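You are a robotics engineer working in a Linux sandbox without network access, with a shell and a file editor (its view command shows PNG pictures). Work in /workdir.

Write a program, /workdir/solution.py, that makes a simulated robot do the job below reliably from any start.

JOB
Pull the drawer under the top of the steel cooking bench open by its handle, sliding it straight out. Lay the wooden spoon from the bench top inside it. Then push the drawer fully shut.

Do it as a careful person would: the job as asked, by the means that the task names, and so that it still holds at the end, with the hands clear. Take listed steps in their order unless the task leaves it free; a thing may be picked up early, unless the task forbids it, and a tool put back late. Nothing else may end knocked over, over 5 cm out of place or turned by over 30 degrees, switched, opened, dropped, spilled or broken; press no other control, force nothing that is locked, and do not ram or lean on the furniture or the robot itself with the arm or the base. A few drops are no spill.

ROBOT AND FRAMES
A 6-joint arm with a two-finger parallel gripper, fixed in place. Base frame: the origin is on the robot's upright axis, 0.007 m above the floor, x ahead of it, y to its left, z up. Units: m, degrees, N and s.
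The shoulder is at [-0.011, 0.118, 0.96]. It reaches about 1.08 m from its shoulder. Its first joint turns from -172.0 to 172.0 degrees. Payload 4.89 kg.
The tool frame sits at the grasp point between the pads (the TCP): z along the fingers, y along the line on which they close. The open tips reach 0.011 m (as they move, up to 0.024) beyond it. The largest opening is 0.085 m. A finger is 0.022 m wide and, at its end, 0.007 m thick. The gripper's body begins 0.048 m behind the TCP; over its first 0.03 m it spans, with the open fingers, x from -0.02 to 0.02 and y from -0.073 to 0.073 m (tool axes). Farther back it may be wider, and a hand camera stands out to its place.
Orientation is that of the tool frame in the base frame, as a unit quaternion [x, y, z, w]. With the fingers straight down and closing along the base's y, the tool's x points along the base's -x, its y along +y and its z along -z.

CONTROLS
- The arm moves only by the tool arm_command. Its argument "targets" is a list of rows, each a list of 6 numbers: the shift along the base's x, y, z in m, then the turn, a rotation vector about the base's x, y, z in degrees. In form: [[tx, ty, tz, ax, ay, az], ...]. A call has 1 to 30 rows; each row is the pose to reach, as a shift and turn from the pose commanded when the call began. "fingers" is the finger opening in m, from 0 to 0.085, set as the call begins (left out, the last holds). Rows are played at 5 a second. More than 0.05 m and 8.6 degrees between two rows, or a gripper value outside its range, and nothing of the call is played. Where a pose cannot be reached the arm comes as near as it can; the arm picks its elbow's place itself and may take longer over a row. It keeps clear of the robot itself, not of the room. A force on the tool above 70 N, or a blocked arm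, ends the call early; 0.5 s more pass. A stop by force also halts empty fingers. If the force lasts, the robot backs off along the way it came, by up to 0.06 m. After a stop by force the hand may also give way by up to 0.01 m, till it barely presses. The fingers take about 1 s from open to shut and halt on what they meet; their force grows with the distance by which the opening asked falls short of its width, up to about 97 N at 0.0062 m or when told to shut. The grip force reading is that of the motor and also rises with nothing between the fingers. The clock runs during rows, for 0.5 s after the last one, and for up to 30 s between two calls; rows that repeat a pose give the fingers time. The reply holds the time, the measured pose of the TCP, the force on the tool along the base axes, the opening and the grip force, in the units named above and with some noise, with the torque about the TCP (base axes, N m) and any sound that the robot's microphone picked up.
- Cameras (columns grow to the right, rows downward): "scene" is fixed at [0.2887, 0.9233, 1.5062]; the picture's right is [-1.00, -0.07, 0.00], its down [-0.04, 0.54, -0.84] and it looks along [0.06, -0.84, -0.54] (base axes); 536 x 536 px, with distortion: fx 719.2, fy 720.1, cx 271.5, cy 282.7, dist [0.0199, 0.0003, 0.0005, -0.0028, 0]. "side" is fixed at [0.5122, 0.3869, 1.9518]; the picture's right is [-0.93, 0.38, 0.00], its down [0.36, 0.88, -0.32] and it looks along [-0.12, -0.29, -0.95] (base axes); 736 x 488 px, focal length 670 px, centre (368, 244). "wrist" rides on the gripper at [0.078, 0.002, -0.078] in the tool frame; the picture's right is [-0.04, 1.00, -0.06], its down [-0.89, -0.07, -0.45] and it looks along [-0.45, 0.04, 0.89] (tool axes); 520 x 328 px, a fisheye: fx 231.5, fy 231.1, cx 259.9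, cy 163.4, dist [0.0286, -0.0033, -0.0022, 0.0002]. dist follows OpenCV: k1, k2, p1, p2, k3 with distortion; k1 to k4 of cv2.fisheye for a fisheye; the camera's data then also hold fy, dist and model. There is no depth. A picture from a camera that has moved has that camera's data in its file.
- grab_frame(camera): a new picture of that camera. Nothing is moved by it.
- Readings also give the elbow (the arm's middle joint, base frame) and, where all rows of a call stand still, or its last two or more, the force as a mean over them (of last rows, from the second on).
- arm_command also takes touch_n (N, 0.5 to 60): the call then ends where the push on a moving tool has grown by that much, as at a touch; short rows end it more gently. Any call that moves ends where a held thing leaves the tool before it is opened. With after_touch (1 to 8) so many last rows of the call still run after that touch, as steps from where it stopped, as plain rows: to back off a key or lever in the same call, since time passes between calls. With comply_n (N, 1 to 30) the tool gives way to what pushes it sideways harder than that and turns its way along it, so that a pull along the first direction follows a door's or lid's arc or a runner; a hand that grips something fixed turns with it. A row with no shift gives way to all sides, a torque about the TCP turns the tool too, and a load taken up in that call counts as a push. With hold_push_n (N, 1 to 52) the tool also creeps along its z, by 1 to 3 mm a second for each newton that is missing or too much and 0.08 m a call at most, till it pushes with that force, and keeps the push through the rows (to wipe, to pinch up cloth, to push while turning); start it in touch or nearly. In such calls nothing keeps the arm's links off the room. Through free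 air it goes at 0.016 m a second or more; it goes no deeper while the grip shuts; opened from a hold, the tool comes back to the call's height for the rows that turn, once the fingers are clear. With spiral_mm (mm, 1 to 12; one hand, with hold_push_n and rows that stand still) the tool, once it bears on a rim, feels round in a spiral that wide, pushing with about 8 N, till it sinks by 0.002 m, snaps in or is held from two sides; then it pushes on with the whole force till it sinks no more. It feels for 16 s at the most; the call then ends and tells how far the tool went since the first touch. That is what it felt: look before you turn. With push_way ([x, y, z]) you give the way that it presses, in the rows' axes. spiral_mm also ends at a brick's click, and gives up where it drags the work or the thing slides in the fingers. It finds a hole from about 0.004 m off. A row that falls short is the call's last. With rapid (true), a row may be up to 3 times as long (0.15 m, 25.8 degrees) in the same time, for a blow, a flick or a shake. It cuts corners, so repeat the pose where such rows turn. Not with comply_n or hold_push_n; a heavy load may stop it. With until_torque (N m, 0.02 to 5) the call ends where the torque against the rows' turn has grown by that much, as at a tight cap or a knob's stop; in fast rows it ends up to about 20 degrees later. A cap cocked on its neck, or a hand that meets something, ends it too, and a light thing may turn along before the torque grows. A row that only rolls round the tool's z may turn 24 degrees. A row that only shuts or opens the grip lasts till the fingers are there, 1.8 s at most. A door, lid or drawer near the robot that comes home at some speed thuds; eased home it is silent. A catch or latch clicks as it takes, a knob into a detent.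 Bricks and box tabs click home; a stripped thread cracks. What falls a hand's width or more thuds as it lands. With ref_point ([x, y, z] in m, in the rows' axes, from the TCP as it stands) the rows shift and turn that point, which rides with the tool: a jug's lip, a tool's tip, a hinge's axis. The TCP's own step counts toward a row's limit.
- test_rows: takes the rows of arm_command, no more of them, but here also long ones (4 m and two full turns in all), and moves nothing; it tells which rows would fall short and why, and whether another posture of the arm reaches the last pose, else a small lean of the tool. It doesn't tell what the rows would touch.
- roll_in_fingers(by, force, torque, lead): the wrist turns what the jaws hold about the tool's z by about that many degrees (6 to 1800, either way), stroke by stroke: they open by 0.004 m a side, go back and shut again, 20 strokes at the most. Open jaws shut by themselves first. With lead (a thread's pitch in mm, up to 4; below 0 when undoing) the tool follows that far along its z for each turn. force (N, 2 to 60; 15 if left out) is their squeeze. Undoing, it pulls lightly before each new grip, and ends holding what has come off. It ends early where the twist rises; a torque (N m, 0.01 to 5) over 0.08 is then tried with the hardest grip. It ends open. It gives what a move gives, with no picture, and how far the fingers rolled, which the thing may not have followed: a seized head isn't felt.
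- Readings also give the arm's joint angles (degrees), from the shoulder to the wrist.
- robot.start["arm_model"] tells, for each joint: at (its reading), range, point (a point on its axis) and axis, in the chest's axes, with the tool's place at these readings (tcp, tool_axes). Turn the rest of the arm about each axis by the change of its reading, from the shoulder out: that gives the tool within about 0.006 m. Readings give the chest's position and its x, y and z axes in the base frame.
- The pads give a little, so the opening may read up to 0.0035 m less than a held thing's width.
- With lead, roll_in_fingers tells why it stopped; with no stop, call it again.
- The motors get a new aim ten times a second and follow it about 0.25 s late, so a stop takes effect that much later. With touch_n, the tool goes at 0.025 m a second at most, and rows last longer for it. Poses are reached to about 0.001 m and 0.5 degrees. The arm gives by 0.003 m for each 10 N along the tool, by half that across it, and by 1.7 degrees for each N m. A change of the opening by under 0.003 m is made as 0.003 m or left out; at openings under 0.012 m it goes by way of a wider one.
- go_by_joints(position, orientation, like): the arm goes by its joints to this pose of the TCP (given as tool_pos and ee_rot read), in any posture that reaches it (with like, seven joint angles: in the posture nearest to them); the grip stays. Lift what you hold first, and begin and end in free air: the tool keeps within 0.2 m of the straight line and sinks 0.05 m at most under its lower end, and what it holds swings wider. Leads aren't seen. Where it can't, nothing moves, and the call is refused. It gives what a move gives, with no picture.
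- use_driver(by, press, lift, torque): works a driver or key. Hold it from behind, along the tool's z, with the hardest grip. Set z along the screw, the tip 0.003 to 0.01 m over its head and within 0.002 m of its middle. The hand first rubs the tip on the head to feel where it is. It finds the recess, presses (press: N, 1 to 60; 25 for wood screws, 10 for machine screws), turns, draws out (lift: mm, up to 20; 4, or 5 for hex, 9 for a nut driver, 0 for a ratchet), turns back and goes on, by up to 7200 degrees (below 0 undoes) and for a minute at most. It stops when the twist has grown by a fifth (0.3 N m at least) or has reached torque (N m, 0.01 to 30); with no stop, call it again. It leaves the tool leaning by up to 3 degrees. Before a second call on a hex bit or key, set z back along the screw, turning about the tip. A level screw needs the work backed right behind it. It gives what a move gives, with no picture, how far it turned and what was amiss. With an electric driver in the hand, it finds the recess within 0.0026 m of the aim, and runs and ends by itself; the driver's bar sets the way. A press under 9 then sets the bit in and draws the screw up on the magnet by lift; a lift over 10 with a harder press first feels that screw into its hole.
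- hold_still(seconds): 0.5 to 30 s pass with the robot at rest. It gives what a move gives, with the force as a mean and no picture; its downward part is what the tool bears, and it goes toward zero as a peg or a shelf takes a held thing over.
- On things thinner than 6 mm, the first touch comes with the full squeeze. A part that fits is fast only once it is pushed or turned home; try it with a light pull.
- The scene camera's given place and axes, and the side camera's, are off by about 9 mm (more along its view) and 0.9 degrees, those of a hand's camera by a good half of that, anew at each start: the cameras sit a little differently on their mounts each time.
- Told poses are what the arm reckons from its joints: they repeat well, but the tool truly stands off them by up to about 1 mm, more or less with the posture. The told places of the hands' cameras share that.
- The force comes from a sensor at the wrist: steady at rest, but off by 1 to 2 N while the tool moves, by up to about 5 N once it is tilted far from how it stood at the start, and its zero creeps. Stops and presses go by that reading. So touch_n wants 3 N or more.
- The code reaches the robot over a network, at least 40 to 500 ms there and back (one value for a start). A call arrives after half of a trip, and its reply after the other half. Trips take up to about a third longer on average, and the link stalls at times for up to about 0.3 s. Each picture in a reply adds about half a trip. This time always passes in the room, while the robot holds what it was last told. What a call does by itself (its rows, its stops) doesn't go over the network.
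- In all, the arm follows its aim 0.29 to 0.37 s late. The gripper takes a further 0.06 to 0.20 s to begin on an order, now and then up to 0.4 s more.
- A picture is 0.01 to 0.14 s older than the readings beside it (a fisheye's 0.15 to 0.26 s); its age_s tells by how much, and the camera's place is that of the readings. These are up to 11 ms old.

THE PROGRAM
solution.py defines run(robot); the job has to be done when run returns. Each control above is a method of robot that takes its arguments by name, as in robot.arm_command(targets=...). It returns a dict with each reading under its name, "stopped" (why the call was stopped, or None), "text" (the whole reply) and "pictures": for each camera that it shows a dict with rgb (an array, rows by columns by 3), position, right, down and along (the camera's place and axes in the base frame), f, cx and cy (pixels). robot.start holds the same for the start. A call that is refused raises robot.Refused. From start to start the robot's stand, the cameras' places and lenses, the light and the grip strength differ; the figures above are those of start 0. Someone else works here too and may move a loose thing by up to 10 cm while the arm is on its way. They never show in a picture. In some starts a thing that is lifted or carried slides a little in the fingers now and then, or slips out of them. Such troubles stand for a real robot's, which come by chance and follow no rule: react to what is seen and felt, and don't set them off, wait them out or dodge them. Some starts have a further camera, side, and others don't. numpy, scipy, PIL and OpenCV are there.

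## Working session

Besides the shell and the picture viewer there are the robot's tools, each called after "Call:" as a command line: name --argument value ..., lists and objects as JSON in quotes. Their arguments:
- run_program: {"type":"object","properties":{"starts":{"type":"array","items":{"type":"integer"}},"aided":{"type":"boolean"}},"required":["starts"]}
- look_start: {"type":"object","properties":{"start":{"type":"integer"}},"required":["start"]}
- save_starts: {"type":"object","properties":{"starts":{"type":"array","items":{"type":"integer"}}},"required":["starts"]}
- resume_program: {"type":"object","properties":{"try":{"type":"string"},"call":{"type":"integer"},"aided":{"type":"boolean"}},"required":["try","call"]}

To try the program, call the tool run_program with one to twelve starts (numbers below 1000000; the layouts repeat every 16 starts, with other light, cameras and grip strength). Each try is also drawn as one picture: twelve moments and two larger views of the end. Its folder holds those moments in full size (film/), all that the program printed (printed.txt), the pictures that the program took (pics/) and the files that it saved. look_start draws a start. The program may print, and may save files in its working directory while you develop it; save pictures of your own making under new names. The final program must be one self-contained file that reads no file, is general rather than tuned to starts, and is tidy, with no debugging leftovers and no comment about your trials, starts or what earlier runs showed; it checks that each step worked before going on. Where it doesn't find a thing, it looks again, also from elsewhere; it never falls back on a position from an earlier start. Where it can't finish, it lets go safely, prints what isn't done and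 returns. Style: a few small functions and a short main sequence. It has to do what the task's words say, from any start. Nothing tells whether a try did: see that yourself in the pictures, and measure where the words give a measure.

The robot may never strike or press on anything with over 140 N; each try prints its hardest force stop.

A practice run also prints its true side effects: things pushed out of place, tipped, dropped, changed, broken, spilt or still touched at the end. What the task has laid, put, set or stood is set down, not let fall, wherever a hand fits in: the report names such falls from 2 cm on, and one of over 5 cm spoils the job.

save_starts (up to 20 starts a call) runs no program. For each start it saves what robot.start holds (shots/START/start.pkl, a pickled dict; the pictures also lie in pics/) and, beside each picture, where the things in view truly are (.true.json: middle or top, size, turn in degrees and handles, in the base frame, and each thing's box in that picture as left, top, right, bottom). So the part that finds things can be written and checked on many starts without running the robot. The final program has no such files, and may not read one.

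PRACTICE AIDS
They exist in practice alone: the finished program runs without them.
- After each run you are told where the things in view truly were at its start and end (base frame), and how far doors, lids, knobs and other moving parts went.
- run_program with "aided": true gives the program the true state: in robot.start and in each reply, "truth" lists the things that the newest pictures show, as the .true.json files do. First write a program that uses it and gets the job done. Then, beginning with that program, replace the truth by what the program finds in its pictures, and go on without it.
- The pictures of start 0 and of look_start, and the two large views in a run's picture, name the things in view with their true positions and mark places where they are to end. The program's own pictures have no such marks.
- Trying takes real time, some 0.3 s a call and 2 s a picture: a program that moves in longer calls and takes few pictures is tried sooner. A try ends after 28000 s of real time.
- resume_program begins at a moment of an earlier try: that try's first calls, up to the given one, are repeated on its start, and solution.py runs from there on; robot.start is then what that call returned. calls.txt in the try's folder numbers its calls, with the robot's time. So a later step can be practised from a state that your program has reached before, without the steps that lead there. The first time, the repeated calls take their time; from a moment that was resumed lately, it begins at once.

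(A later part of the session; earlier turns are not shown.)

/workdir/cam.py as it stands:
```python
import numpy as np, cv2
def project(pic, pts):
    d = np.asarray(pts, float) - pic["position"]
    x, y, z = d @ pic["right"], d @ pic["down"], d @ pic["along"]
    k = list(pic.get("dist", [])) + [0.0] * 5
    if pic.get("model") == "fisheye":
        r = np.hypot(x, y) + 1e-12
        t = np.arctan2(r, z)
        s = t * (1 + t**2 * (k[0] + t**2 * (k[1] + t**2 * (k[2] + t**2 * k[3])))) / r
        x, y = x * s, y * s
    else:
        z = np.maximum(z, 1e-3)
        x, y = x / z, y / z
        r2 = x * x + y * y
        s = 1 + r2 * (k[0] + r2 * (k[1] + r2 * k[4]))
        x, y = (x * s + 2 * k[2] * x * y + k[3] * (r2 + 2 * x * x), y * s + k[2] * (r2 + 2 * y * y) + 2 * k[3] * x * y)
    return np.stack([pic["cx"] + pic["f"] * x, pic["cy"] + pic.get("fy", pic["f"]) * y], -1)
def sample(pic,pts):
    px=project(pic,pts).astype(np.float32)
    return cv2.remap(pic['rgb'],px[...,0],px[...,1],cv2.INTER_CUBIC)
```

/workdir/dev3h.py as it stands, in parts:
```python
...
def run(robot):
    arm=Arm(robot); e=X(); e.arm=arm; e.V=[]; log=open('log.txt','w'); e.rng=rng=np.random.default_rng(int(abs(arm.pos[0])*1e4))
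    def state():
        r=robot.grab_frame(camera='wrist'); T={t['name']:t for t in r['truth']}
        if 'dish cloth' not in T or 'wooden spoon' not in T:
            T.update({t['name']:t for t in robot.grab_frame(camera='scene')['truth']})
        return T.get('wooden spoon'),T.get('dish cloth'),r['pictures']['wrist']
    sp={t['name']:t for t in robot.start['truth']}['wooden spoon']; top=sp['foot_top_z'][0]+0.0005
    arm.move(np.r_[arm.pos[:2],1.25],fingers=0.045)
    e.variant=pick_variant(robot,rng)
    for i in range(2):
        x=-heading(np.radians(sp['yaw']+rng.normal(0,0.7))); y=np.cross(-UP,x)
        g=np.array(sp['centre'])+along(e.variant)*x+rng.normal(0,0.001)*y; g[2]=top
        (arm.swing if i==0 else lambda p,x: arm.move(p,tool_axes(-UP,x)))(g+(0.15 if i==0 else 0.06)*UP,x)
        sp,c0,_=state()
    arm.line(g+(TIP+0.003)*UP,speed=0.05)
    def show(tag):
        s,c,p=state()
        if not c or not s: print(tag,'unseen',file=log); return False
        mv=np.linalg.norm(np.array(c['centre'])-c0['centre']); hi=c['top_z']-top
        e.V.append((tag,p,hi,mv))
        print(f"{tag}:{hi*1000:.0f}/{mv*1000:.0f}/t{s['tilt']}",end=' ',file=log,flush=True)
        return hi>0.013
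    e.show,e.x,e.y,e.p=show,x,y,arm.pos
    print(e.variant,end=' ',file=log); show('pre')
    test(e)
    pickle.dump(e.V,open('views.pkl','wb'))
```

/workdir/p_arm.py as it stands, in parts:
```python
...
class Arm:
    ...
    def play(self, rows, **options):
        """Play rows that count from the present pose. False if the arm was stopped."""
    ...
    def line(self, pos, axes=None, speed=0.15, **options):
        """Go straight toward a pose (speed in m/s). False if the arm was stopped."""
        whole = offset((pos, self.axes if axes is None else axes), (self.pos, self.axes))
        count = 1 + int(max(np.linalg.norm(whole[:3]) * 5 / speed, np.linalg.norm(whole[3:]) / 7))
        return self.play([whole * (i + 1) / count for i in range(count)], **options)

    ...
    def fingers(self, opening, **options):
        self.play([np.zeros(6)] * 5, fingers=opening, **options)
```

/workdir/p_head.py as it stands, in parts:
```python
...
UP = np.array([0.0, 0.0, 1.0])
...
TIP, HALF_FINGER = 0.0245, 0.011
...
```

Call:
run_program --starts '[96,97,98,99,100,101,102,104,105,106,107,108]' --aided true

```text
start 96: the program ran to its end; ended at 85 s after 49 calls; force stops 0; side effects: wooden spoon is still touched; picture: runs/011_start96/film.png
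truly, at the start (base frame, m): cooking bench drawer middle [0.644, 0.026, 0.754], slid to 0.086 (shut 0.0, open 0.495); wooden spoon middle [0.631, -0.083, 0.902], turned -49.0 degrees
truly, at the end (base frame, m): cooking bench drawer middle [0.644, 0.026, 0.754], slid to 0.086 (shut 0.0, open 0.495); wooden spoon middle [0.633, -0.08, 0.901], turned -50.0 degrees; dish cloth middle [0.659, -0.287, 0.894], its own corners [[0.689, -0.077, 0.894], [0.449, -0.262, 0.895], [0.642, -0.497, 0.894], [0.867, -0.295, 0.894]], 99% lying open; right hot plate heat dial middle [0.921, 0.11, 0.937], turned to 210.0 degrees (shut 210.0, open 0.0); noodle bowl middle [0.371, -0.41, 0.934], turned 6.0 degrees
truly, parts that move: cooking bench drawer slides from 0 (shut) to 495 (open) mm: 86 at the start, 86 to 86 on the way, 86 at the end; right hot plate heat dial turns from 210 (shut) to 0 (open) degrees: 210 at the start, 210 to 210 on the way, 210 at the end

start 97: the program ran to its end; ended at 19 s after 14 calls; force stops 0; side effects: wooden spoon is still touched; picture: runs/011_start97/film.png
truly, at the start (base frame, m): cooking bench drawer middle [0.606, -0.561, 0.766], slid to 0.0 (shut 0.0, open 0.495); wooden spoon middle [0.527, -0.541, 0.914], turned -96.0 degrees; noodle bowl middle [0.152, -0.502, 0.949], turned -112.0 degrees
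truly, at the end (base frame, m): cooking bench drawer middle [0.606, -0.561, 0.766], slid to 0.0 (shut 0.0, open 0.495); wooden spoon middle [0.527, -0.54, 0.939], turned -96.0 degrees; dish cloth middle [0.39, -0.709, 0.906], its own corners [[0.563, -0.57, 0.906], [0.262, -0.537, 0.907], [0.224, -0.839, 0.906], [0.524, -0.871, 0.906]], 100% lying open; right hot plate heat dial middle [0.867, -0.618, 0.949], turned to 210.0 degrees (shut 210.0, open 0.0); noodle bowl middle [0.152, -0.502, 0.949], turned -112.0 degrees
truly, parts that move: cooking bench drawer slides from 0 (shut) to 495 (open) mm: 0 at the start, 0 to 0 on the way, 0 at the end; right hot plate heat dial turns from 210 (shut) to 0 (open) degrees: 210 at the start, 210 to 210 on the way, 210 at the end

start 98: the program ran to its end; ended at 20 s after 15 calls; force stops 0; side effects: wooden spoon is still touched; picture: runs/011_start98/film.png
truly, at the start (base frame, m): cooking bench drawer middle [0.699, -0.551, 0.765], slid to 0.0928 (shut 0.0, open 0.495); wooden spoon middle [0.613, -0.625, 0.913], turned -94.0 degrees
truly, at the end (base frame, m): cooking bench drawer middle [0.699, -0.551, 0.765], slid to 0.0928 (shut 0.0, open 0.495); wooden spoon middle [0.614, -0.625, 0.938], turned -94.0 degrees; dish cloth middle [0.481, -0.796, 0.905], its own corners [[0.651, -0.654, 0.905], [0.35, -0.627, 0.906], [0.317, -0.929, 0.905], [0.619, -0.955, 0.905]], 100% lying open; right hot plate heat dial middle [0.954, -0.695, 0.948], turned to 210.0 degrees (shut 210.0, open 0.0)
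truly, parts that move: cooking bench drawer slides from 0 (shut) to 495 (open) mm: 92.8 at the start, 92.8 to 92.8 on the way, 92.8 at the end; right hot plate heat dial turns from 210 (shut) to 0 (open) degrees: 210 at the start, 210 to 210 on the way, 210 at the end

start 99: the program ran to its end; ended at 69 s after 50 calls; force stops 0; side effects: wooden spoon is still touched; picture: runs/011_start99/film.png
truly, at the start (base frame, m): cooking bench drawer middle [0.481, -0.629, 0.753], slid to 0.0 (shut 0.0, open 0.495); wooden spoon middle [0.402, -0.607, 0.901], turned -97.0 degrees; noodle bowl middle [0.009, -0.633, 0.938], turned -47.0 degrees
truly, at the end (base frame, m): cooking bench drawer middle [0.481, -0.629, 0.753], slid to 0.0 (shut 0.0, open 0.495); wooden spoon middle [0.402, -0.605, 0.901], turned -96.0 degrees; dish cloth middle [0.268, -0.768, 0.894], its own corners [[0.44, -0.639, 0.896], [0.14, -0.598, 0.895], [0.104, -0.9, 0.893], [0.405, -0.927, 0.894]], 100% lying open; right hot plate heat dial middle [0.74, -0.692, 0.936], turned to 210.0 degrees (shut 210.0, open 0.0); noodle bowl middle [0.009, -0.633, 0.938], turned -47.0 degrees
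truly, parts that move: cooking bench drawer slides from 0 (shut) to 495 (open) mm: 0 at the start, 0 to 0 on the way, 0 at the end; right hot plate heat dial turns from 210 (shut) to 0 (open) degrees: 210 at the start, 210 to 210 on the way, 210 at the end

start 100: the program ran to its end; ended at 73 s after 49 calls; force stops 0; side effects: wooden spoon is still touched; picture: runs/011_start100/film.png
truly, at the start (base frame, m): cooking bench drawer middle [0.522, -0.535, 0.766], slid to 0.0 (shut 0.0, open 0.495); wooden spoon middle [0.442, -0.516, 0.914], turned -95.0 degrees; right hot plate heat dial middle [0.783, -0.587, 0.949], turned to 210.0 degrees (shut 210.0, open 0.0)
truly, at the end (base frame, m): cooking bench drawer middle [0.522, -0.535, 0.766], slid to 0.0 (shut 0.0, open 0.495); wooden spoon middle [0.443, -0.514, 0.914], turned -95.0 degrees; dish cloth middle [0.312, -0.684, 0.907], its own corners [[0.482, -0.549, 0.907], [0.182, -0.517, 0.908], [0.151, -0.819, 0.907], [0.453, -0.839, 0.907]], 100% lying open; right hot plate heat dial middle [0.783, -0.587, 0.949], turned to 210.0 degrees (shut 210.0, open 0.0); noodle bowl middle [0.039, -0.553, 0.951], turned -107.0 degrees
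truly, parts that move: cooking bench drawer slides from 0 (shut) to 495 (open) mm: 0 at the start, 0 to 0 on the way, 0 at the end; right hot plate heat dial turns from 210 (shut) to 0 (open) degrees: 210 at the start, 210 to 210 on the way, 210 at the end

start 101: the program ran to its end; ended at 20 s after 15 calls; force stops 0; side effects: wooden spoon is still touched; picture: runs/011_start101/film.png
truly, at the start (base frame, m): cooking bench drawer middle [0.858, 0.061, 0.758], slid to 0.0576 (shut 0.0, open 0.495); wooden spoon middle [0.829, -0.026, 0.906], turned -47.0 degrees; noodle bowl middle [0.519, -0.31, 0.937], turned -66.0 degrees; kettle switch middle [0.653, -0.465, 0.935], turned to 0.0 degrees (shut 0.0, open 14.0); kettle lid middle [0.757, -0.501, 1.112], turned to -0.0 degrees (shut 0.0, open 82.0); kettle middle [0.736, -0.52, 1.011], turned -137.0 degrees; kettle base middle [0.759, -0.499, 0.909], turned -137.0 degrees
truly, at the end (base frame, m): cooking bench drawer middle [0.858, 0.061, 0.758], slid to 0.0576 (shut 0.0, open 0.495); wooden spoon middle [0.829, -0.026, 0.93], turned -47.0 degrees; dish cloth middle [0.863, -0.24, 0.898], its own corners [[0.875, -0.019, 0.898], [0.651, -0.221, 0.899], [0.85, -0.451, 0.898], [1.074, -0.248, 0.898]], 100% lying open; right hot plate heat dial middle [1.113, 0.176, 0.94], turned to 210.0 degrees (shut 210.0, open 0.0); noodle bowl middle [0.519, -0.31, 0.937], turned -66.0 degrees
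truly, parts that move: cooking bench drawer slides from 0 (shut) to 495 (open) mm: 57.6 at the start, 57.6 to 57.6 on the way, 57.6 at the end; kettle switch turns from 0 (shut) to 14 (open) degrees: 0 at the start, 0 to 0 on the way, 0 at the end; kettle lid turns from 0 (shut) to 82 (open) degrees: -0 at the start, -0 to -0 on the way, -0 at the end; right hot plate heat dial turns from 210 (shut) to 0 (open) degrees: 210 at the start, 210 to 210 on the way, 210 at the end

start 102: the program ran to its end; ended at 68 s after 50 calls; force stops 0; side effects: wooden spoon is still touched; picture: runs/011_start102/film.png
truly, at the start (base frame, m): cooking bench drawer middle [0.859, 0.079, 0.759], slid to 0.0734 (shut 0.0, open 0.495); wooden spoon middle [0.838, -0.02, 0.908], turned -49.0 degrees
truly, at the end (base frame, m): cooking bench drawer middle [0.859, 0.079, 0.759], slid to 0.0734 (shut 0.0, open 0.495); wooden spoon middle [0.837, -0.019, 0.907], turned -49.0 degrees; dish cloth middle [0.866, -0.228, 0.9], its own corners [[0.894, -0.018, 0.9], [0.655, -0.203, 0.901], [0.848, -0.438, 0.9], [1.074, -0.236, 0.9]], 100% lying open; right hot plate heat dial middle [1.128, 0.173, 0.942], turned to 210.0 degrees (shut 210.0, open 0.0)
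truly, parts that move: cooking bench drawer slides from 0 (shut) to 495 (open) mm: 73.4 at the start, 73.4 to 73.4 on the way, 73.4 at the end; right hot plate heat dial turns from 210 (shut) to 0 (open) degrees: 210 at the start, 210 to 210 on the way, 210 at the end

start 104: the program ran to its end; ended at 64 s after 49 calls; force stops 0; side effects: wooden spoon is still touched; picture: runs/011_start104/film.png
truly, at the start (base frame, m): cooking bench drawer middle [0.546, 0.668, 0.77], slid to 0.0 (shut 0.0, open 0.495); wooden spoon middle [0.543, 0.587, 0.918], turned 7.0 degrees; noodle bowl middle [0.559, 0.203, 0.952], turned 53.0 degrees
truly, at the end (base frame, m): cooking bench drawer middle [0.546, 0.668, 0.77], slid to 0.0 (shut 0.0, open 0.495); wooden spoon middle [0.54, 0.587, 0.918], turned 8.0 degrees; dish cloth middle [0.731, 0.495, 0.911], its own corners [[0.568, 0.636, 0.911], [0.592, 0.334, 0.912], [0.895, 0.362, 0.911], [0.856, 0.662, 0.911]], 100% lying open; right hot plate heat dial middle [0.546, 0.935, 0.953], turned to 210.0 degrees (shut 210.0, open 0.0); noodle bowl middle [0.559, 0.203, 0.952], turned 53.0 degrees
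truly, parts that move: cooking bench drawer slides from 0 (shut) to 495 (open) mm: 0 at the start, 0 to 0 on the way, 0 at the end; right hot plate heat dial turns from 210 (shut) to 0 (open) degrees: 210 at the start, 210 to 210 on the way, 210 at the end

start 105: the program ran to its end; ended at 19 s after 14 calls; force stops 0; side effects: wooden spoon is still touched; picture: runs/011_start105/film.png
truly, at the start (base frame, m): cooking bench drawer middle [0.839, -0.003, 0.759], slid to 0.0363 (shut 0.0, open 0.495); wooden spoon middle [0.798, -0.075, 0.907], turned -46.0 degrees
truly, at the end (base frame, m): cooking bench drawer middle [0.839, -0.003, 0.759], slid to 0.0363 (shut 0.0, open 0.495); wooden spoon middle [0.798, -0.075, 0.932], turned -45.0 degrees; dish cloth middle [0.837, -0.286, 0.899], its own corners [[0.846, -0.065, 0.9], [0.624, -0.27, 0.901], [0.827, -0.496, 0.9], [1.048, -0.289, 0.9]], 100% lying open; right hot plate heat dial middle [1.077, 0.132, 0.942], turned to 210.0 degrees (shut 210.0, open 0.0); noodle bowl middle [0.487, -0.343, 0.939], turned -94.0 degrees
truly, parts that move: cooking bench drawer slides from 0 (shut) to 495 (open) mm: 36.3 at the start, 36.3 to 36.3 on the way, 36.3 at the end; right hot plate heat dial turns from 210 (shut) to 0 (open) degrees: 210 at the start, 210 to 210 on the way, 210 at the end

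start 106: the program ran to its end; ended at 23 s after 14 calls; force stops 0; side effects: wooden spoon is still touched; picture: runs/011_start106/film.png
truly, at the start (base frame, m): cooking bench drawer middle [0.061, -0.746, 0.762], slid to 0.0 (shut 0.0, open 0.495); wooden spoon middle [0.008, -0.683, 0.91], turned -131.0 degrees; dish cloth middle [-0.201, -0.741, 0.902], its own corners [[0.02, -0.728, 0.902], [-0.206, -0.527, 0.903], [-0.412, -0.751, 0.902], [-0.185, -0.951, 0.902]], 100% lying open; noodle bowl middle [-0.348, -0.477, 0.944], turned -104.0 degrees
truly, at the end (base frame, m): cooking bench drawer middle [0.061, -0.746, 0.762], slid to 0.0 (shut 0.0, open 0.495); wooden spoon middle [0.009, -0.683, 0.936], turned -130.0 degrees; dish cloth middle [-0.196, -0.741, 0.902], its own corners [[0.025, -0.729, 0.902], [-0.2, -0.528, 0.904], [-0.407, -0.751, 0.902], [-0.18, -0.952, 0.902]], 100% lying open; right hot plate heat dial middle [0.24, -0.943, 0.944], turned to 210.0 degrees (shut 210.0, open 0.0); noodle bowl middle [-0.348, -0.477, 0.944], turned -104.0 degrees
truly, parts that move: cooking bench drawer slides from 0 (shut) to 495 (open) mm: 0 at the start, 0 to 0 on the way, 0 at the end; right hot plate heat dial turns from 210 (shut) to 0 (open) degrees: 210 at the start, 210 to 210 on the way, 210 at the end

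start 107: the program ran to its end; ended at 20 s after 13 calls; force stops 0; side effects: wooden spoon is still touched; picture: runs/011_start107/film.png
truly, at the start (base frame, m): cooking bench drawer middle [0.644, -0.535, 0.754], slid to 0.0958 (shut 0.0, open 0.495); wooden spoon middle [0.556, -0.61, 0.902], turned -96.0 degrees; cooking bench drawer inside top [0.632, -0.663, 0.713], turned 174.0 degrees
truly, at the end (base frame, m): cooking bench drawer middle [0.644, -0.535, 0.754], slid to 0.0958 (shut 0.0, open 0.495); wooden spoon middle [0.556, -0.609, 0.927], turned -96.0 degrees; cooking bench drawer inside top [0.632, -0.663, 0.713], turned 174.0 degrees; dish cloth middle [0.42, -0.777, 0.894], its own corners [[0.593, -0.638, 0.894], [0.292, -0.606, 0.895], [0.254, -0.908, 0.894], [0.555, -0.939, 0.894]], 100% lying open; right hot plate heat dial middle [0.895, -0.687, 0.937], turned to 210.0 degrees (shut 210.0, open 0.0)
truly, parts that move: cooking bench drawer slides from 0 (shut) to 495 (open) mm: 95.8 at the start, 95.8 to 95.8 on the way, 95.8 at the end; right hot plate heat dial turns from 210 (shut) to 0 (open) degrees: 210 at the start, 210 to 210 on the way, 210 at the end

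start 108: the program ran to its end; ended at 74 s after 48 calls; force stops 0; side effects: wooden spoon is still touched; picture: runs/011_start108/film.png
truly, at the start (base frame, m): cooking bench drawer middle [0.74, 0.111, 0.764], slid to 0.0706 (shut 0.0, open 0.495); wooden spoon middle [0.718, 0.014, 0.912], turned -48.0 degrees; dish cloth middle [0.749, -0.2, 0.905], its own corners [[0.764, 0.02, 0.905], [0.537, -0.179, 0.906], [0.733, -0.411, 0.905], [0.96, -0.211, 0.905]], 100% lying open; noodle bowl middle [0.442, -0.302, 0.945], turned -97.0 degrees; kettle lid middle [0.64, -0.46, 1.118], turned to -0.0 degrees (shut 0.0, open 82.0); kettle switch middle [0.536, -0.422, 0.942], turned to 0.0 degrees (shut 0.0, open 14.0); kettle middle [0.619, -0.478, 1.018], turned -138.0 degrees; kettle base middle [0.642, -0.457, 0.915], turned -138.0 degrees
truly, at the end (base frame, m): cooking bench drawer middle [0.74, 0.111, 0.764], slid to 0.0706 (shut 0.0, open 0.495); wooden spoon middle [0.716, 0.015, 0.912], turned -48.0 degrees; dish cloth middle [0.75, -0.196, 0.905], its own corners [[0.771, 0.02, 0.905], [0.539, -0.175, 0.906], [0.736, -0.406, 0.905], [0.959, -0.201, 0.905]], 100% lying open; right hot plate heat dial middle [1.005, 0.212, 0.947], turned to 210.0 degrees (shut 210.0, open 0.0); noodle bowl middle [0.442, -0.302, 0.945], turned -97.0 degrees
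truly, parts that move: cooking bench drawer slides from 0 (shut) to 495 (open) mm: 70.6 at the start, 70.6 to 70.6 on the way, 70.6 at the end; kettle lid turns from 0 (shut) to 82 (open) degrees: -0 at the start, -0 to -0 on the way, -0 at the end; kettle switch turns from 0 (shut) to 14 (open) degrees: 0 at the start, 0 to 0 on the way, 0 at the end; right hot plate heat dial turns from 210 (shut) to 0 (open) degrees: 210 at the start, 210 to 210 on the way, 210 at the end
```

```bash
cd /workdir; cat > lg.sh <<'E'
n=$(ls runs | tail -1 | cut -c1-3); for d in runs/${n}_*; do echo "$(cat $d/log.txt) [${d##*start}]"; done | sort
E
sh lg.sh
```

```text
A pre:7/0/t3 grip:7/0/t3 LIFT:4/1/t3  [107]
B pre:7/0/t3 wig:5/1/t5 grip:13/5/t4 LIFT:35/8/t4 rel:16/8/t4 wig:16/8/t3 grip:17/8/t3 LIFT:35/11/t3 rel:18/10/t2 wig:18/10/t2 grip:22/10/t3 LIFT:36/10/t3 rel:21/10/t1 wig:21/10/t0 grip:23/10/t1 LIFT:35/11/t1 rel:12/11/t7 wig:12/11/t7 grip:12/11/t7  [96]
B pre:7/0/t3 wig:8/1/t2 grip:14/5/t2 LIFT:36/9/t2 rel:14/8/t1 wig:15/8/t1 grip:15/8/t0 LIFT:37/10/t0 rel:10/8/t4 wig:10/8/t4 grip:10/8/t5 LIFT:33/9/t5 rel:10/8/t6 wig:10/8/t6 grip:11/8/t6 LIFT:33/10/t6 rel:12/8/t7 wig:11/8/t8 grip:11/8/t8  [99]
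B pre:7/0/t3 wig:9/0/t1 grip:11/3/t1 LIFT:36/8/t1 rel:12/6/t13 wig:13/7/t15 grip:13/6/t14 LIFT:36/6/t14 rel:9/7/t5 wig:9/7/t7 grip:9/7/t8 LIFT:34/7/t8 rel:9/7/t9 wig:9/7/t9 grip:10/7/t10 LIFT:34/7/t10 rel:10/7/t10 wig:9/7/t9 grip:10/7/t9  [102]
B pre:8/0/t3 wig:10/0/t5 grip:11/4/t3 LIFT:34/7/t3 rel:11/7/t3 wig:11/7/t4 grip:12/7/t4 LIFT:34/7/t4 rel:10/7/t6 wig:10/7/t6 grip:10/7/t7 LIFT:34/7/t7 rel:10/7/t7 wig:10/7/t8 grip:10/7/t8 LIFT:34/9/t8 rel:10/9/t8 wig:10/9/t7 grip:10/9/t7  [104]
B pre:8/0/t3 wig:11/1/t5 grip:11/1/t4 LIFT:34/5/t4 rel:10/4/t2 wig:10/4/t2 grip:10/4/t3 LIFT:33/4/t3 rel:10/4/t8 wig:10/4/t6 grip:10/4/t7 LIFT:33/4/t7 rel:10/4/t6 wig:10/4/t6 grip:10/4/t6 LIFT:33/5/t6 rel:10/5/t7 wig:10/5/t7 grip:10/5/t7  [100]
C pre:7/0/t3 near:7/0/t3 grip:13/3/t1 LIFT:4/3/t1  [105]
C pre:7/0/t3 near:7/0/t3 grip:14/2/t3 LIFT:5/5/t3  [106]
C pre:7/0/t3 near:7/0/t3 grip:4/0/t3 LIFT:4/0/t3  [97]
C pre:7/0/t3 near:7/0/t3 grip:4/1/t3 LIFT:4/1/t3  [101]
C pre:7/0/t3 near:7/0/t3 grip:4/1/t3 LIFT:4/1/t3  [98]
C pre:8/0/t3 near:8/0/t3 grip:17/1/t3 LIFT:34/3/t3 rel:11/3/t6 wig:11/3/t6 grip:11/3/t6 LIFT:35/4/t6 rel:11/3/t6 wig:10/3/t7 grip:10/3/t7 LIFT:35/4/t7 rel:11/3/t8 wig:10/3/t8 grip:10/3/t8 LIFT:35/4/t8 rel:11/4/t8 wig:10/4/t8 grip:10/4/t8  [108]
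```

```bash
cd /workdir
python3 - <<'E'
s=open('/workdir/dev3h.py').read()
s=s.replace("""/t{s['tilt']}",""","""/t{s['tilt']}/h{(s['handles'][0][2]-arm.pos[2]+TIP)*1000:.0f}",""").replace("(TIP+0.003)*UP,speed=0.05)","(TIP+0.002)*UP,speed=0.05)")
s=s.replace("e.show,e.x","e.state,e.top=state,top\n    e.show,e.x")
open('/workdir/dev3h.py','w').write(s)
E
cat > dev3.py <<'E'
def pick_variant(robot,rng): return 'DE'[rng.integers(2)]
def along(v): return {'D':0.06,'E':0.10}[v]
def test(e):
    arm,show,p,x,y=e.arm,e.show,e.p,e.x,e.y
    arm.fingers(0.022)
    A=arm.axes; L=0.15-along(e.variant); piv=p+L*x-(TIP-0.002)*UP
    ang={'D':(1,2.5,5,7,7),'E':(2,4.5,7,7,7)}[e.variant]
    rows=[]
    for a,z in zip(ang,(0.0005,0.001,0.002,0.004,0.006)):
        R=Rotation.from_rotvec(-y*a*np.sign(np.cross(-y,-x)[2]),degrees=True)
        rows.append(np.r_[piv+R.apply(p-piv)-p+z*UP,R.as_rotvec(degrees=True)])
    arm.play(rows,fingers=0.0); show('grip')
    arm.line(p+0.04*UP,A,speed=0.05); show('LIFT')
E
cat p_head.py p_arm.py p_pull.py dev3h.py dev3.py > solution.py
```

```text
(no output)
```

Call:
run_program --starts '[96,97,98,99,100,102,104,105,107,108,109,110]' --aided true

```text
start 96: the program ran to its end; ended at 24 s after 13 calls; force stops 0; side effects: wooden spoon is still touched; picture: runs/012_start96/film.png
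truly, at the start (base frame, m): cooking bench drawer middle [0.644, 0.026, 0.754], slid to 0.086 (shut 0.0, open 0.495); wooden spoon middle [0.631, -0.083, 0.902], turned -49.0 degrees
truly, at the end (base frame, m): cooking bench drawer middle [0.644, 0.026, 0.754], slid to 0.086 (shut 0.0, open 0.495); wooden spoon middle [0.632, -0.081, 0.939], turned -50.0 degrees; dish cloth middle [0.659, -0.292, 0.894], its own corners [[0.677, -0.071, 0.894], [0.447, -0.267, 0.895], [0.64, -0.502, 0.894], [0.87, -0.306, 0.894]], 100% lying open; right hot plate heat dial middle [0.921, 0.11, 0.937], turned to 210.0 degrees (shut 210.0, open 0.0); noodle bowl middle [0.371, -0.41, 0.934], turned 6.0 degrees
truly, parts that move: cooking bench drawer slides from 0 (shut) to 495 (open) mm: 86 at the start, 86 to 86 on the way, 86 at the end; right hot plate heat dial turns from 210 (shut) to 0 (open) degrees: 210 at the start, 210 to 210 on the way, 210 at the end

start 97: the program ran to its end; ended at 18 s after 13 calls; force stops 0; side effects: wooden spoon is still touched; picture: runs/012_start97/film.png
truly, at the start (base frame, m): cooking bench drawer middle [0.606, -0.561, 0.766], slid to 0.0 (shut 0.0, open 0.495); wooden spoon middle [0.527, -0.541, 0.914], turned -96.0 degrees; noodle bowl middle [0.152, -0.502, 0.949], turned -112.0 degrees
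truly, at the end (base frame, m): cooking bench drawer middle [0.606, -0.561, 0.766], slid to 0.0 (shut 0.0, open 0.495); wooden spoon middle [0.527, -0.541, 0.951], turned -96.0 degrees; dish cloth middle [0.392, -0.706, 0.906], its own corners [[0.563, -0.565, 0.906], [0.263, -0.536, 0.907], [0.227, -0.838, 0.906], [0.528, -0.867, 0.906]], 100% lying open; right hot plate heat dial middle [0.867, -0.618, 0.949], turned to 210.0 degrees (shut 210.0, open 0.0); noodle bowl middle [0.152, -0.502, 0.949], turned -112.0 degrees
truly, parts that move: cooking bench drawer slides from 0 (shut) to 495 (open) mm: 0 at the start, 0 to 0 on the way, 0 at the end; right hot plate heat dial turns from 210 (shut) to 0 (open) degrees: 210 at the start, 210 to 210 on the way, 210 at the end

start 98: the program ran to its end; ended at 19 s after 14 calls; force stops 0; side effects: wooden spoon is still touched; picture: runs/012_start98/film.png
truly, at the start (base frame, m): cooking bench drawer middle [0.699, -0.551, 0.765], slid to 0.0928 (shut 0.0, open 0.495); wooden spoon middle [0.613, -0.625, 0.913], turned -94.0 degrees
truly, at the end (base frame, m): cooking bench drawer middle [0.699, -0.551, 0.765], slid to 0.0928 (shut 0.0, open 0.495); wooden spoon middle [0.614, -0.625, 0.951], turned -94.0 degrees; dish cloth middle [0.485, -0.793, 0.905], its own corners [[0.656, -0.654, 0.905], [0.357, -0.623, 0.906], [0.32, -0.925, 0.905], [0.622, -0.954, 0.905]], 100% lying open; right hot plate heat dial middle [0.954, -0.695, 0.948], turned to 210.0 degrees (shut 210.0, open 0.0)
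truly, parts that move: cooking bench drawer slides from 0 (shut) to 495 (open) mm: 92.8 at the start, 92.8 to 92.8 on the way, 92.8 at the end; right hot plate heat dial turns from 210 (shut) to 0 (open) degrees: 210 at the start, 210 to 210 on the way, 210 at the end

start 99: the program ran to its end; ended at 22 s after 14 calls; force stops 0; side effects: wooden spoon is still touched; picture: runs/012_start99/film.png
truly, at the start (base frame, m): cooking bench drawer middle [0.481, -0.629, 0.753], slid to 0.0 (shut 0.0, open 0.495); wooden spoon middle [0.402, -0.607, 0.901], turned -97.0 degrees; noodle bowl middle [0.009, -0.633, 0.938], turned -47.0 degrees
truly, at the end (base frame, m): cooking bench drawer middle [0.481, -0.629, 0.753], slid to 0.0 (shut 0.0, open 0.495); wooden spoon middle [0.401, -0.606, 0.939], turned -96.0 degrees; dish cloth middle [0.265, -0.77, 0.893], its own corners [[0.442, -0.635, 0.893], [0.142, -0.596, 0.895], [0.097, -0.896, 0.893], [0.396, -0.936, 0.894]], 100% lying open; right hot plate heat dial middle [0.74, -0.692, 0.936], turned to 210.0 degrees (shut 210.0, open 0.0); noodle bowl middle [0.009, -0.633, 0.938], turned -47.0 degrees
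truly, parts that move: cooking bench drawer slides from 0 (shut) to 495 (open) mm: 0 at the start, 0 to 0 on the way, 0 at the end; right hot plate heat dial turns from 210 (shut) to 0 (open) degrees: 210 at the start, 210 to 210 on the way, 210 at the end

start 100: the program ran to its end; ended at 21 s after 13 calls; force stops 0; side effects: wooden spoon is still touched; picture: runs/012_start100/film.png
truly, at the start (base frame, m): cooking bench drawer middle [0.522, -0.535, 0.766], slid to 0.0 (shut 0.0, open 0.495); wooden spoon middle [0.442, -0.516, 0.914], turned -95.0 degrees; right hot plate heat dial middle [0.783, -0.587, 0.949], turned to 210.0 degrees (shut 210.0, open 0.0)
truly, at the end (base frame, m): cooking bench drawer middle [0.522, -0.535, 0.766], slid to 0.0 (shut 0.0, open 0.495); wooden spoon middle [0.442, -0.516, 0.954], turned -95.0 degrees; dish cloth middle [0.32, -0.683, 0.907], its own corners [[0.495, -0.548, 0.907], [0.196, -0.511, 0.908], [0.153, -0.812, 0.907], [0.453, -0.846, 0.907]], 100% lying open; right hot plate heat dial middle [0.783, -0.587, 0.949], turned to 210.0 degrees (shut 210.0, open 0.0); noodle bowl middle [0.039, -0.553, 0.951], turned -107.0 degrees
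truly, parts that move: cooking bench drawer slides from 0 (shut) to 495 (open) mm: 0 at the start, 0 to 0 on the way, 0 at the end; right hot plate heat dial turns from 210 (shut) to 0 (open) degrees: 210 at the start, 210 to 210 on the way, 210 at the end

start 102: the program ran to its end; ended at 21 s after 14 calls; force stops 0; side effects: wooden spoon is still touched; picture: runs/012_start102/film.png
truly, at the start (base frame, m): cooking bench drawer middle [0.859, 0.079, 0.759], slid to 0.0734 (shut 0.0, open 0.495); wooden spoon middle [0.838, -0.02, 0.908], turned -49.0 degrees
truly, at the end (base frame, m): cooking bench drawer middle [0.859, 0.079, 0.759], slid to 0.0734 (shut 0.0, open 0.495); wooden spoon middle [0.837, -0.02, 0.944], turned -49.0 degrees; dish cloth middle [0.865, -0.232, 0.9], its own corners [[0.882, -0.011, 0.9], [0.653, -0.207, 0.901], [0.846, -0.442, 0.9], [1.076, -0.245, 0.9]], 100% lying open; right hot plate heat dial middle [1.128, 0.173, 0.942], turned to 210.0 degrees (shut 210.0, open 0.0)
truly, parts that move: cooking bench drawer slides from 0 (shut) to 495 (open) mm: 73.4 at the start, 73.4 to 73.4 on the way, 73.4 at the end; right hot plate heat dial turns from 210 (shut) to 0 (open) degrees: 210 at the start, 210 to 210 on the way, 210 at the end

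start 104: the program ran to its end; ended at 17 s after 13 calls; force stops 0; side effects: none; picture: runs/012_start104/film.png
truly, at the start (base frame, m): cooking bench drawer middle [0.546, 0.668, 0.77], slid to 0.0 (shut 0.0, open 0.495); wooden spoon middle [0.543, 0.587, 0.918], turned 7.0 degrees; noodle bowl middle [0.559, 0.203, 0.952], turned 53.0 degrees
truly, at the end (base frame, m): cooking bench drawer middle [0.546, 0.668, 0.77], slid to 0.0 (shut 0.0, open 0.495); wooden spoon middle [0.542, 0.587, 0.918], turned 8.0 degrees; dish cloth middle [0.734, 0.491, 0.911], its own corners [[0.564, 0.63, 0.911], [0.594, 0.331, 0.912], [0.897, 0.356, 0.911], [0.865, 0.657, 0.911]], 100% lying open; right hot plate heat dial middle [0.546, 0.935, 0.953], turned to 210.0 degrees (shut 210.0, open 0.0); noodle bowl middle [0.559, 0.203, 0.952], turned 53.0 degrees
truly, parts that move: cooking bench drawer slides from 0 (shut) to 495 (open) mm: 0 at the start, 0 to 0 on the way, 0 at the end; right hot plate heat dial turns from 210 (shut) to 0 (open) degrees: 210 at the start, 210 to 210 on the way, 210 at the end

start 105: the program ran to its end; ended at 17 s after 13 calls; force stops 0; side effects: wooden spoon is still touched; picture: runs/012_start105/film.png
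truly, at the start (base frame, m): cooking bench drawer middle [0.839, -0.003, 0.759], slid to 0.0363 (shut 0.0, open 0.495); wooden spoon middle [0.798, -0.075, 0.907], turned -46.0 degrees
truly, at the end (base frame, m): cooking bench drawer middle [0.839, -0.003, 0.759], slid to 0.0363 (shut 0.0, open 0.495); wooden spoon middle [0.797, -0.074, 0.943], turned -45.0 degrees; dish cloth middle [0.837, -0.282, 0.899], its own corners [[0.843, -0.06, 0.9], [0.624, -0.268, 0.901], [0.829, -0.492, 0.9], [1.048, -0.283, 0.9]], 100% lying open; right hot plate heat dial middle [1.077, 0.132, 0.942], turned to 210.0 degrees (shut 210.0, open 0.0); noodle bowl middle [0.487, -0.343, 0.939], turned -94.0 degrees
truly, parts that move: cooking bench drawer slides from 0 (shut) to 495 (open) mm: 36.3 at the start, 36.3 to 36.3 on the way, 36.3 at the end; right hot plate heat dial turns from 210 (shut) to 0 (open) degrees: 210 at the start, 210 to 210 on the way, 210 at the end

start 107: the program ran to its end; ended at 22 s after 14 calls; force stops 0; side effects: wooden spoon is still touched; picture: runs/012_start107/film.png
truly, at the start (base frame, m): cooking bench drawer middle [0.644, -0.535, 0.754], slid to 0.0958 (shut 0.0, open 0.495); wooden spoon middle [0.556, -0.61, 0.902], turned -96.0 degrees; cooking bench drawer inside top [0.632, -0.663, 0.713], turned 174.0 degrees
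truly, at the end (base frame, m): cooking bench drawer middle [0.644, -0.535, 0.754], slid to 0.0958 (shut 0.0, open 0.495); wooden spoon middle [0.555, -0.609, 0.942], turned -95.0 degrees; cooking bench drawer inside top [0.632, -0.663, 0.713], turned 174.0 degrees; dish cloth middle [0.423, -0.777, 0.894], its own corners [[0.597, -0.641, 0.894], [0.298, -0.605, 0.895], [0.257, -0.906, 0.894], [0.558, -0.937, 0.894]], 100% lying open; right hot plate heat dial middle [0.895, -0.687, 0.937], turned to 210.0 degrees (shut 210.0, open 0.0)
truly, parts that move: cooking bench drawer slides from 0 (shut) to 495 (open) mm: 95.8 at the start, 95.8 to 95.8 on the way, 95.8 at the end; right hot plate heat dial turns from 210 (shut) to 0 (open) degrees: 210 at the start, 210 to 210 on the way, 210 at the end

start 108: the program ran to its end; ended at 22 s after 13 calls; force stops 0; side effects: wooden spoon is still touched; picture: runs/012_start108/film.png
truly, at the start (base frame, m): cooking bench drawer middle [0.74, 0.111, 0.764], slid to 0.0706 (shut 0.0, open 0.495); wooden spoon middle [0.718, 0.014, 0.912], turned -48.0 degrees; dish cloth middle [0.749, -0.2, 0.905], its own corners [[0.764, 0.02, 0.905], [0.537, -0.179, 0.906], [0.733, -0.411, 0.905], [0.96, -0.211, 0.905]], 100% lying open; noodle bowl middle [0.442, -0.302, 0.945], turned -97.0 degrees; kettle lid middle [0.64, -0.46, 1.118], turned to -0.0 degrees (shut 0.0, open 82.0); kettle switch middle [0.536, -0.422, 0.942], turned to 0.0 degrees (shut 0.0, open 14.0); kettle middle [0.619, -0.478, 1.018], turned -138.0 degrees; kettle base middle [0.642, -0.457, 0.915], turned -138.0 degrees
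truly, at the end (base frame, m): cooking bench drawer middle [0.74, 0.111, 0.764], slid to 0.0706 (shut 0.0, open 0.495); wooden spoon middle [0.717, 0.014, 0.952], turned -48.0 degrees; dish cloth middle [0.75, -0.197, 0.905], its own corners [[0.766, 0.023, 0.905], [0.539, -0.174, 0.906], [0.734, -0.408, 0.905], [0.961, -0.207, 0.905]], 100% lying open; right hot plate heat dial middle [1.005, 0.212, 0.947], turned to 210.0 degrees (shut 210.0, open 0.0); noodle bowl middle [0.442, -0.302, 0.945], turned -97.0 degrees
truly, parts that move: cooking bench drawer slides from 0 (shut) to 495 (open) mm: 70.6 at the start, 70.6 to 70.6 on the way, 70.6 at the end; kettle lid turns from 0 (shut) to 82 (open) degrees: -0 at the start, -0 to -0 on the way, -0 at the end; kettle switch turns from 0 (shut) to 14 (open) degrees: 0 at the start, 0 to 0 on the way, 0 at the end; right hot plate heat dial turns from 210 (shut) to 0 (open) degrees: 210 at the start, 210 to 210 on the way, 210 at the end

start 109: the program ran to its end; ended at 22 s after 14 calls; force stops 0; side effects: wooden spoon is still touched; picture: runs/012_start109/film.png
truly, at the start (base frame, m): cooking bench drawer middle [0.943, -0.031, 0.758], slid to 0.0 (shut 0.0, open 0.495); wooden spoon middle [0.875, -0.076, 0.906], turned -48.0 degrees
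truly, at the end (base frame, m): cooking bench drawer middle [0.943, -0.031, 0.758], slid to 0.0 (shut 0.0, open 0.495); wooden spoon middle [0.876, -0.074, 0.943], turned -48.0 degrees; dish cloth middle [0.909, -0.286, 0.899], its own corners [[0.922, -0.065, 0.898], [0.697, -0.265, 0.9], [0.894, -0.496, 0.898], [1.119, -0.295, 0.899]], 100% lying open; right hot plate heat dial middle [1.161, 0.124, 0.941], turned to 210.0 degrees (shut 210.0, open 0.0)
truly, parts that move: cooking bench drawer slides from 0 (shut) to 495 (open) mm: 0 at the start, 0 to 0 on the way, 0 at the end; right hot plate heat dial turns from 210 (shut) to 0 (open) degrees: 210 at the start, 210 to 210 on the way, 210 at the end

start 110: the program ran to its end; ended at 23 s after 14 calls; force stops 0; side effects: wooden spoon is still touched; picture: runs/012_start110/film.png
truly, at the start (base frame, m): cooking bench drawer middle [0.642, -0.537, 0.756], slid to 0.0693 (shut 0.0, open 0.495); wooden spoon middle [0.556, -0.585, 0.904], turned -96.0 degrees; noodle bowl middle [0.138, -0.569, 0.937], turned -71.0 degrees
truly, at the end (base frame, m): cooking bench drawer middle [0.642, -0.537, 0.756], slid to 0.0693 (shut 0.0, open 0.495); wooden spoon middle [0.555, -0.584, 0.94], turned -96.0 degrees; dish cloth middle [0.419, -0.749, 0.896], its own corners [[0.592, -0.61, 0.896], [0.291, -0.578, 0.898], [0.253, -0.88, 0.896], [0.554, -0.911, 0.896]], 100% lying open; right hot plate heat dial middle [0.895, -0.665, 0.939], turned to 210.0 degrees (shut 210.0, open 0.0); noodle bowl middle [0.138, -0.569, 0.937], turned -71.0 degrees
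truly, parts that move: cooking bench drawer slides from 0 (shut) to 495 (open) mm: 69.3 at the start, 69.3 to 69.3 on the way, 69.3 at the end; right hot plate heat dial turns from 210 (shut) to 0 (open) degrees: 210 at the start, 210 to 210 on the way, 210 at the end
```

```bash
cd /workdir; sh lg.sh
```

```text
D pre:7/0/t3/h6 grip:4/6/t7/h5 LIFT:4/6/t3/h4  [96]
D pre:7/0/t3/h6 grip:5/4/t7/h4 LIFT:5/4/t2/h4  [99]
D pre:7/0/t3/h6 grip:8/4/t8/h6 LIFT:8/4/t4/h5  [107]
D pre:8/0/t3/h6 grip:7/13/t7/h5 LIFT:7/13/t2/h5  [100]
E pre:7/0/t3/h5 grip:3/3/t7/h8 LIFT:3/3/t3/h4  [102]
E pre:7/0/t3/h5 grip:4/4/t7/h8 LIFT:4/4/t4/h2  [110]
E pre:7/0/t3/h5 grip:4/4/t7/h9 LIFT:4/4/t4/h4  [97]
E pre:7/0/t3/h5 grip:5/5/t6/h8 LIFT:5/5/t2/h3  [109]
E pre:7/0/t3/h5 grip:5/6/t7/h9 LIFT:5/6/t3/h3  [98]
E pre:7/0/t3/h6 grip:4/7/t6/h9 LIFT:4/7/t1/h4  [105]
E pre:8/0/t3/h6 grip:6/4/t8/h-7 LIFT:6/4/t8/h-35  [104]
E pre:8/0/t3/h6 grip:7/3/t7/h11 LIFT:7/3/t4/h5  [108]
```

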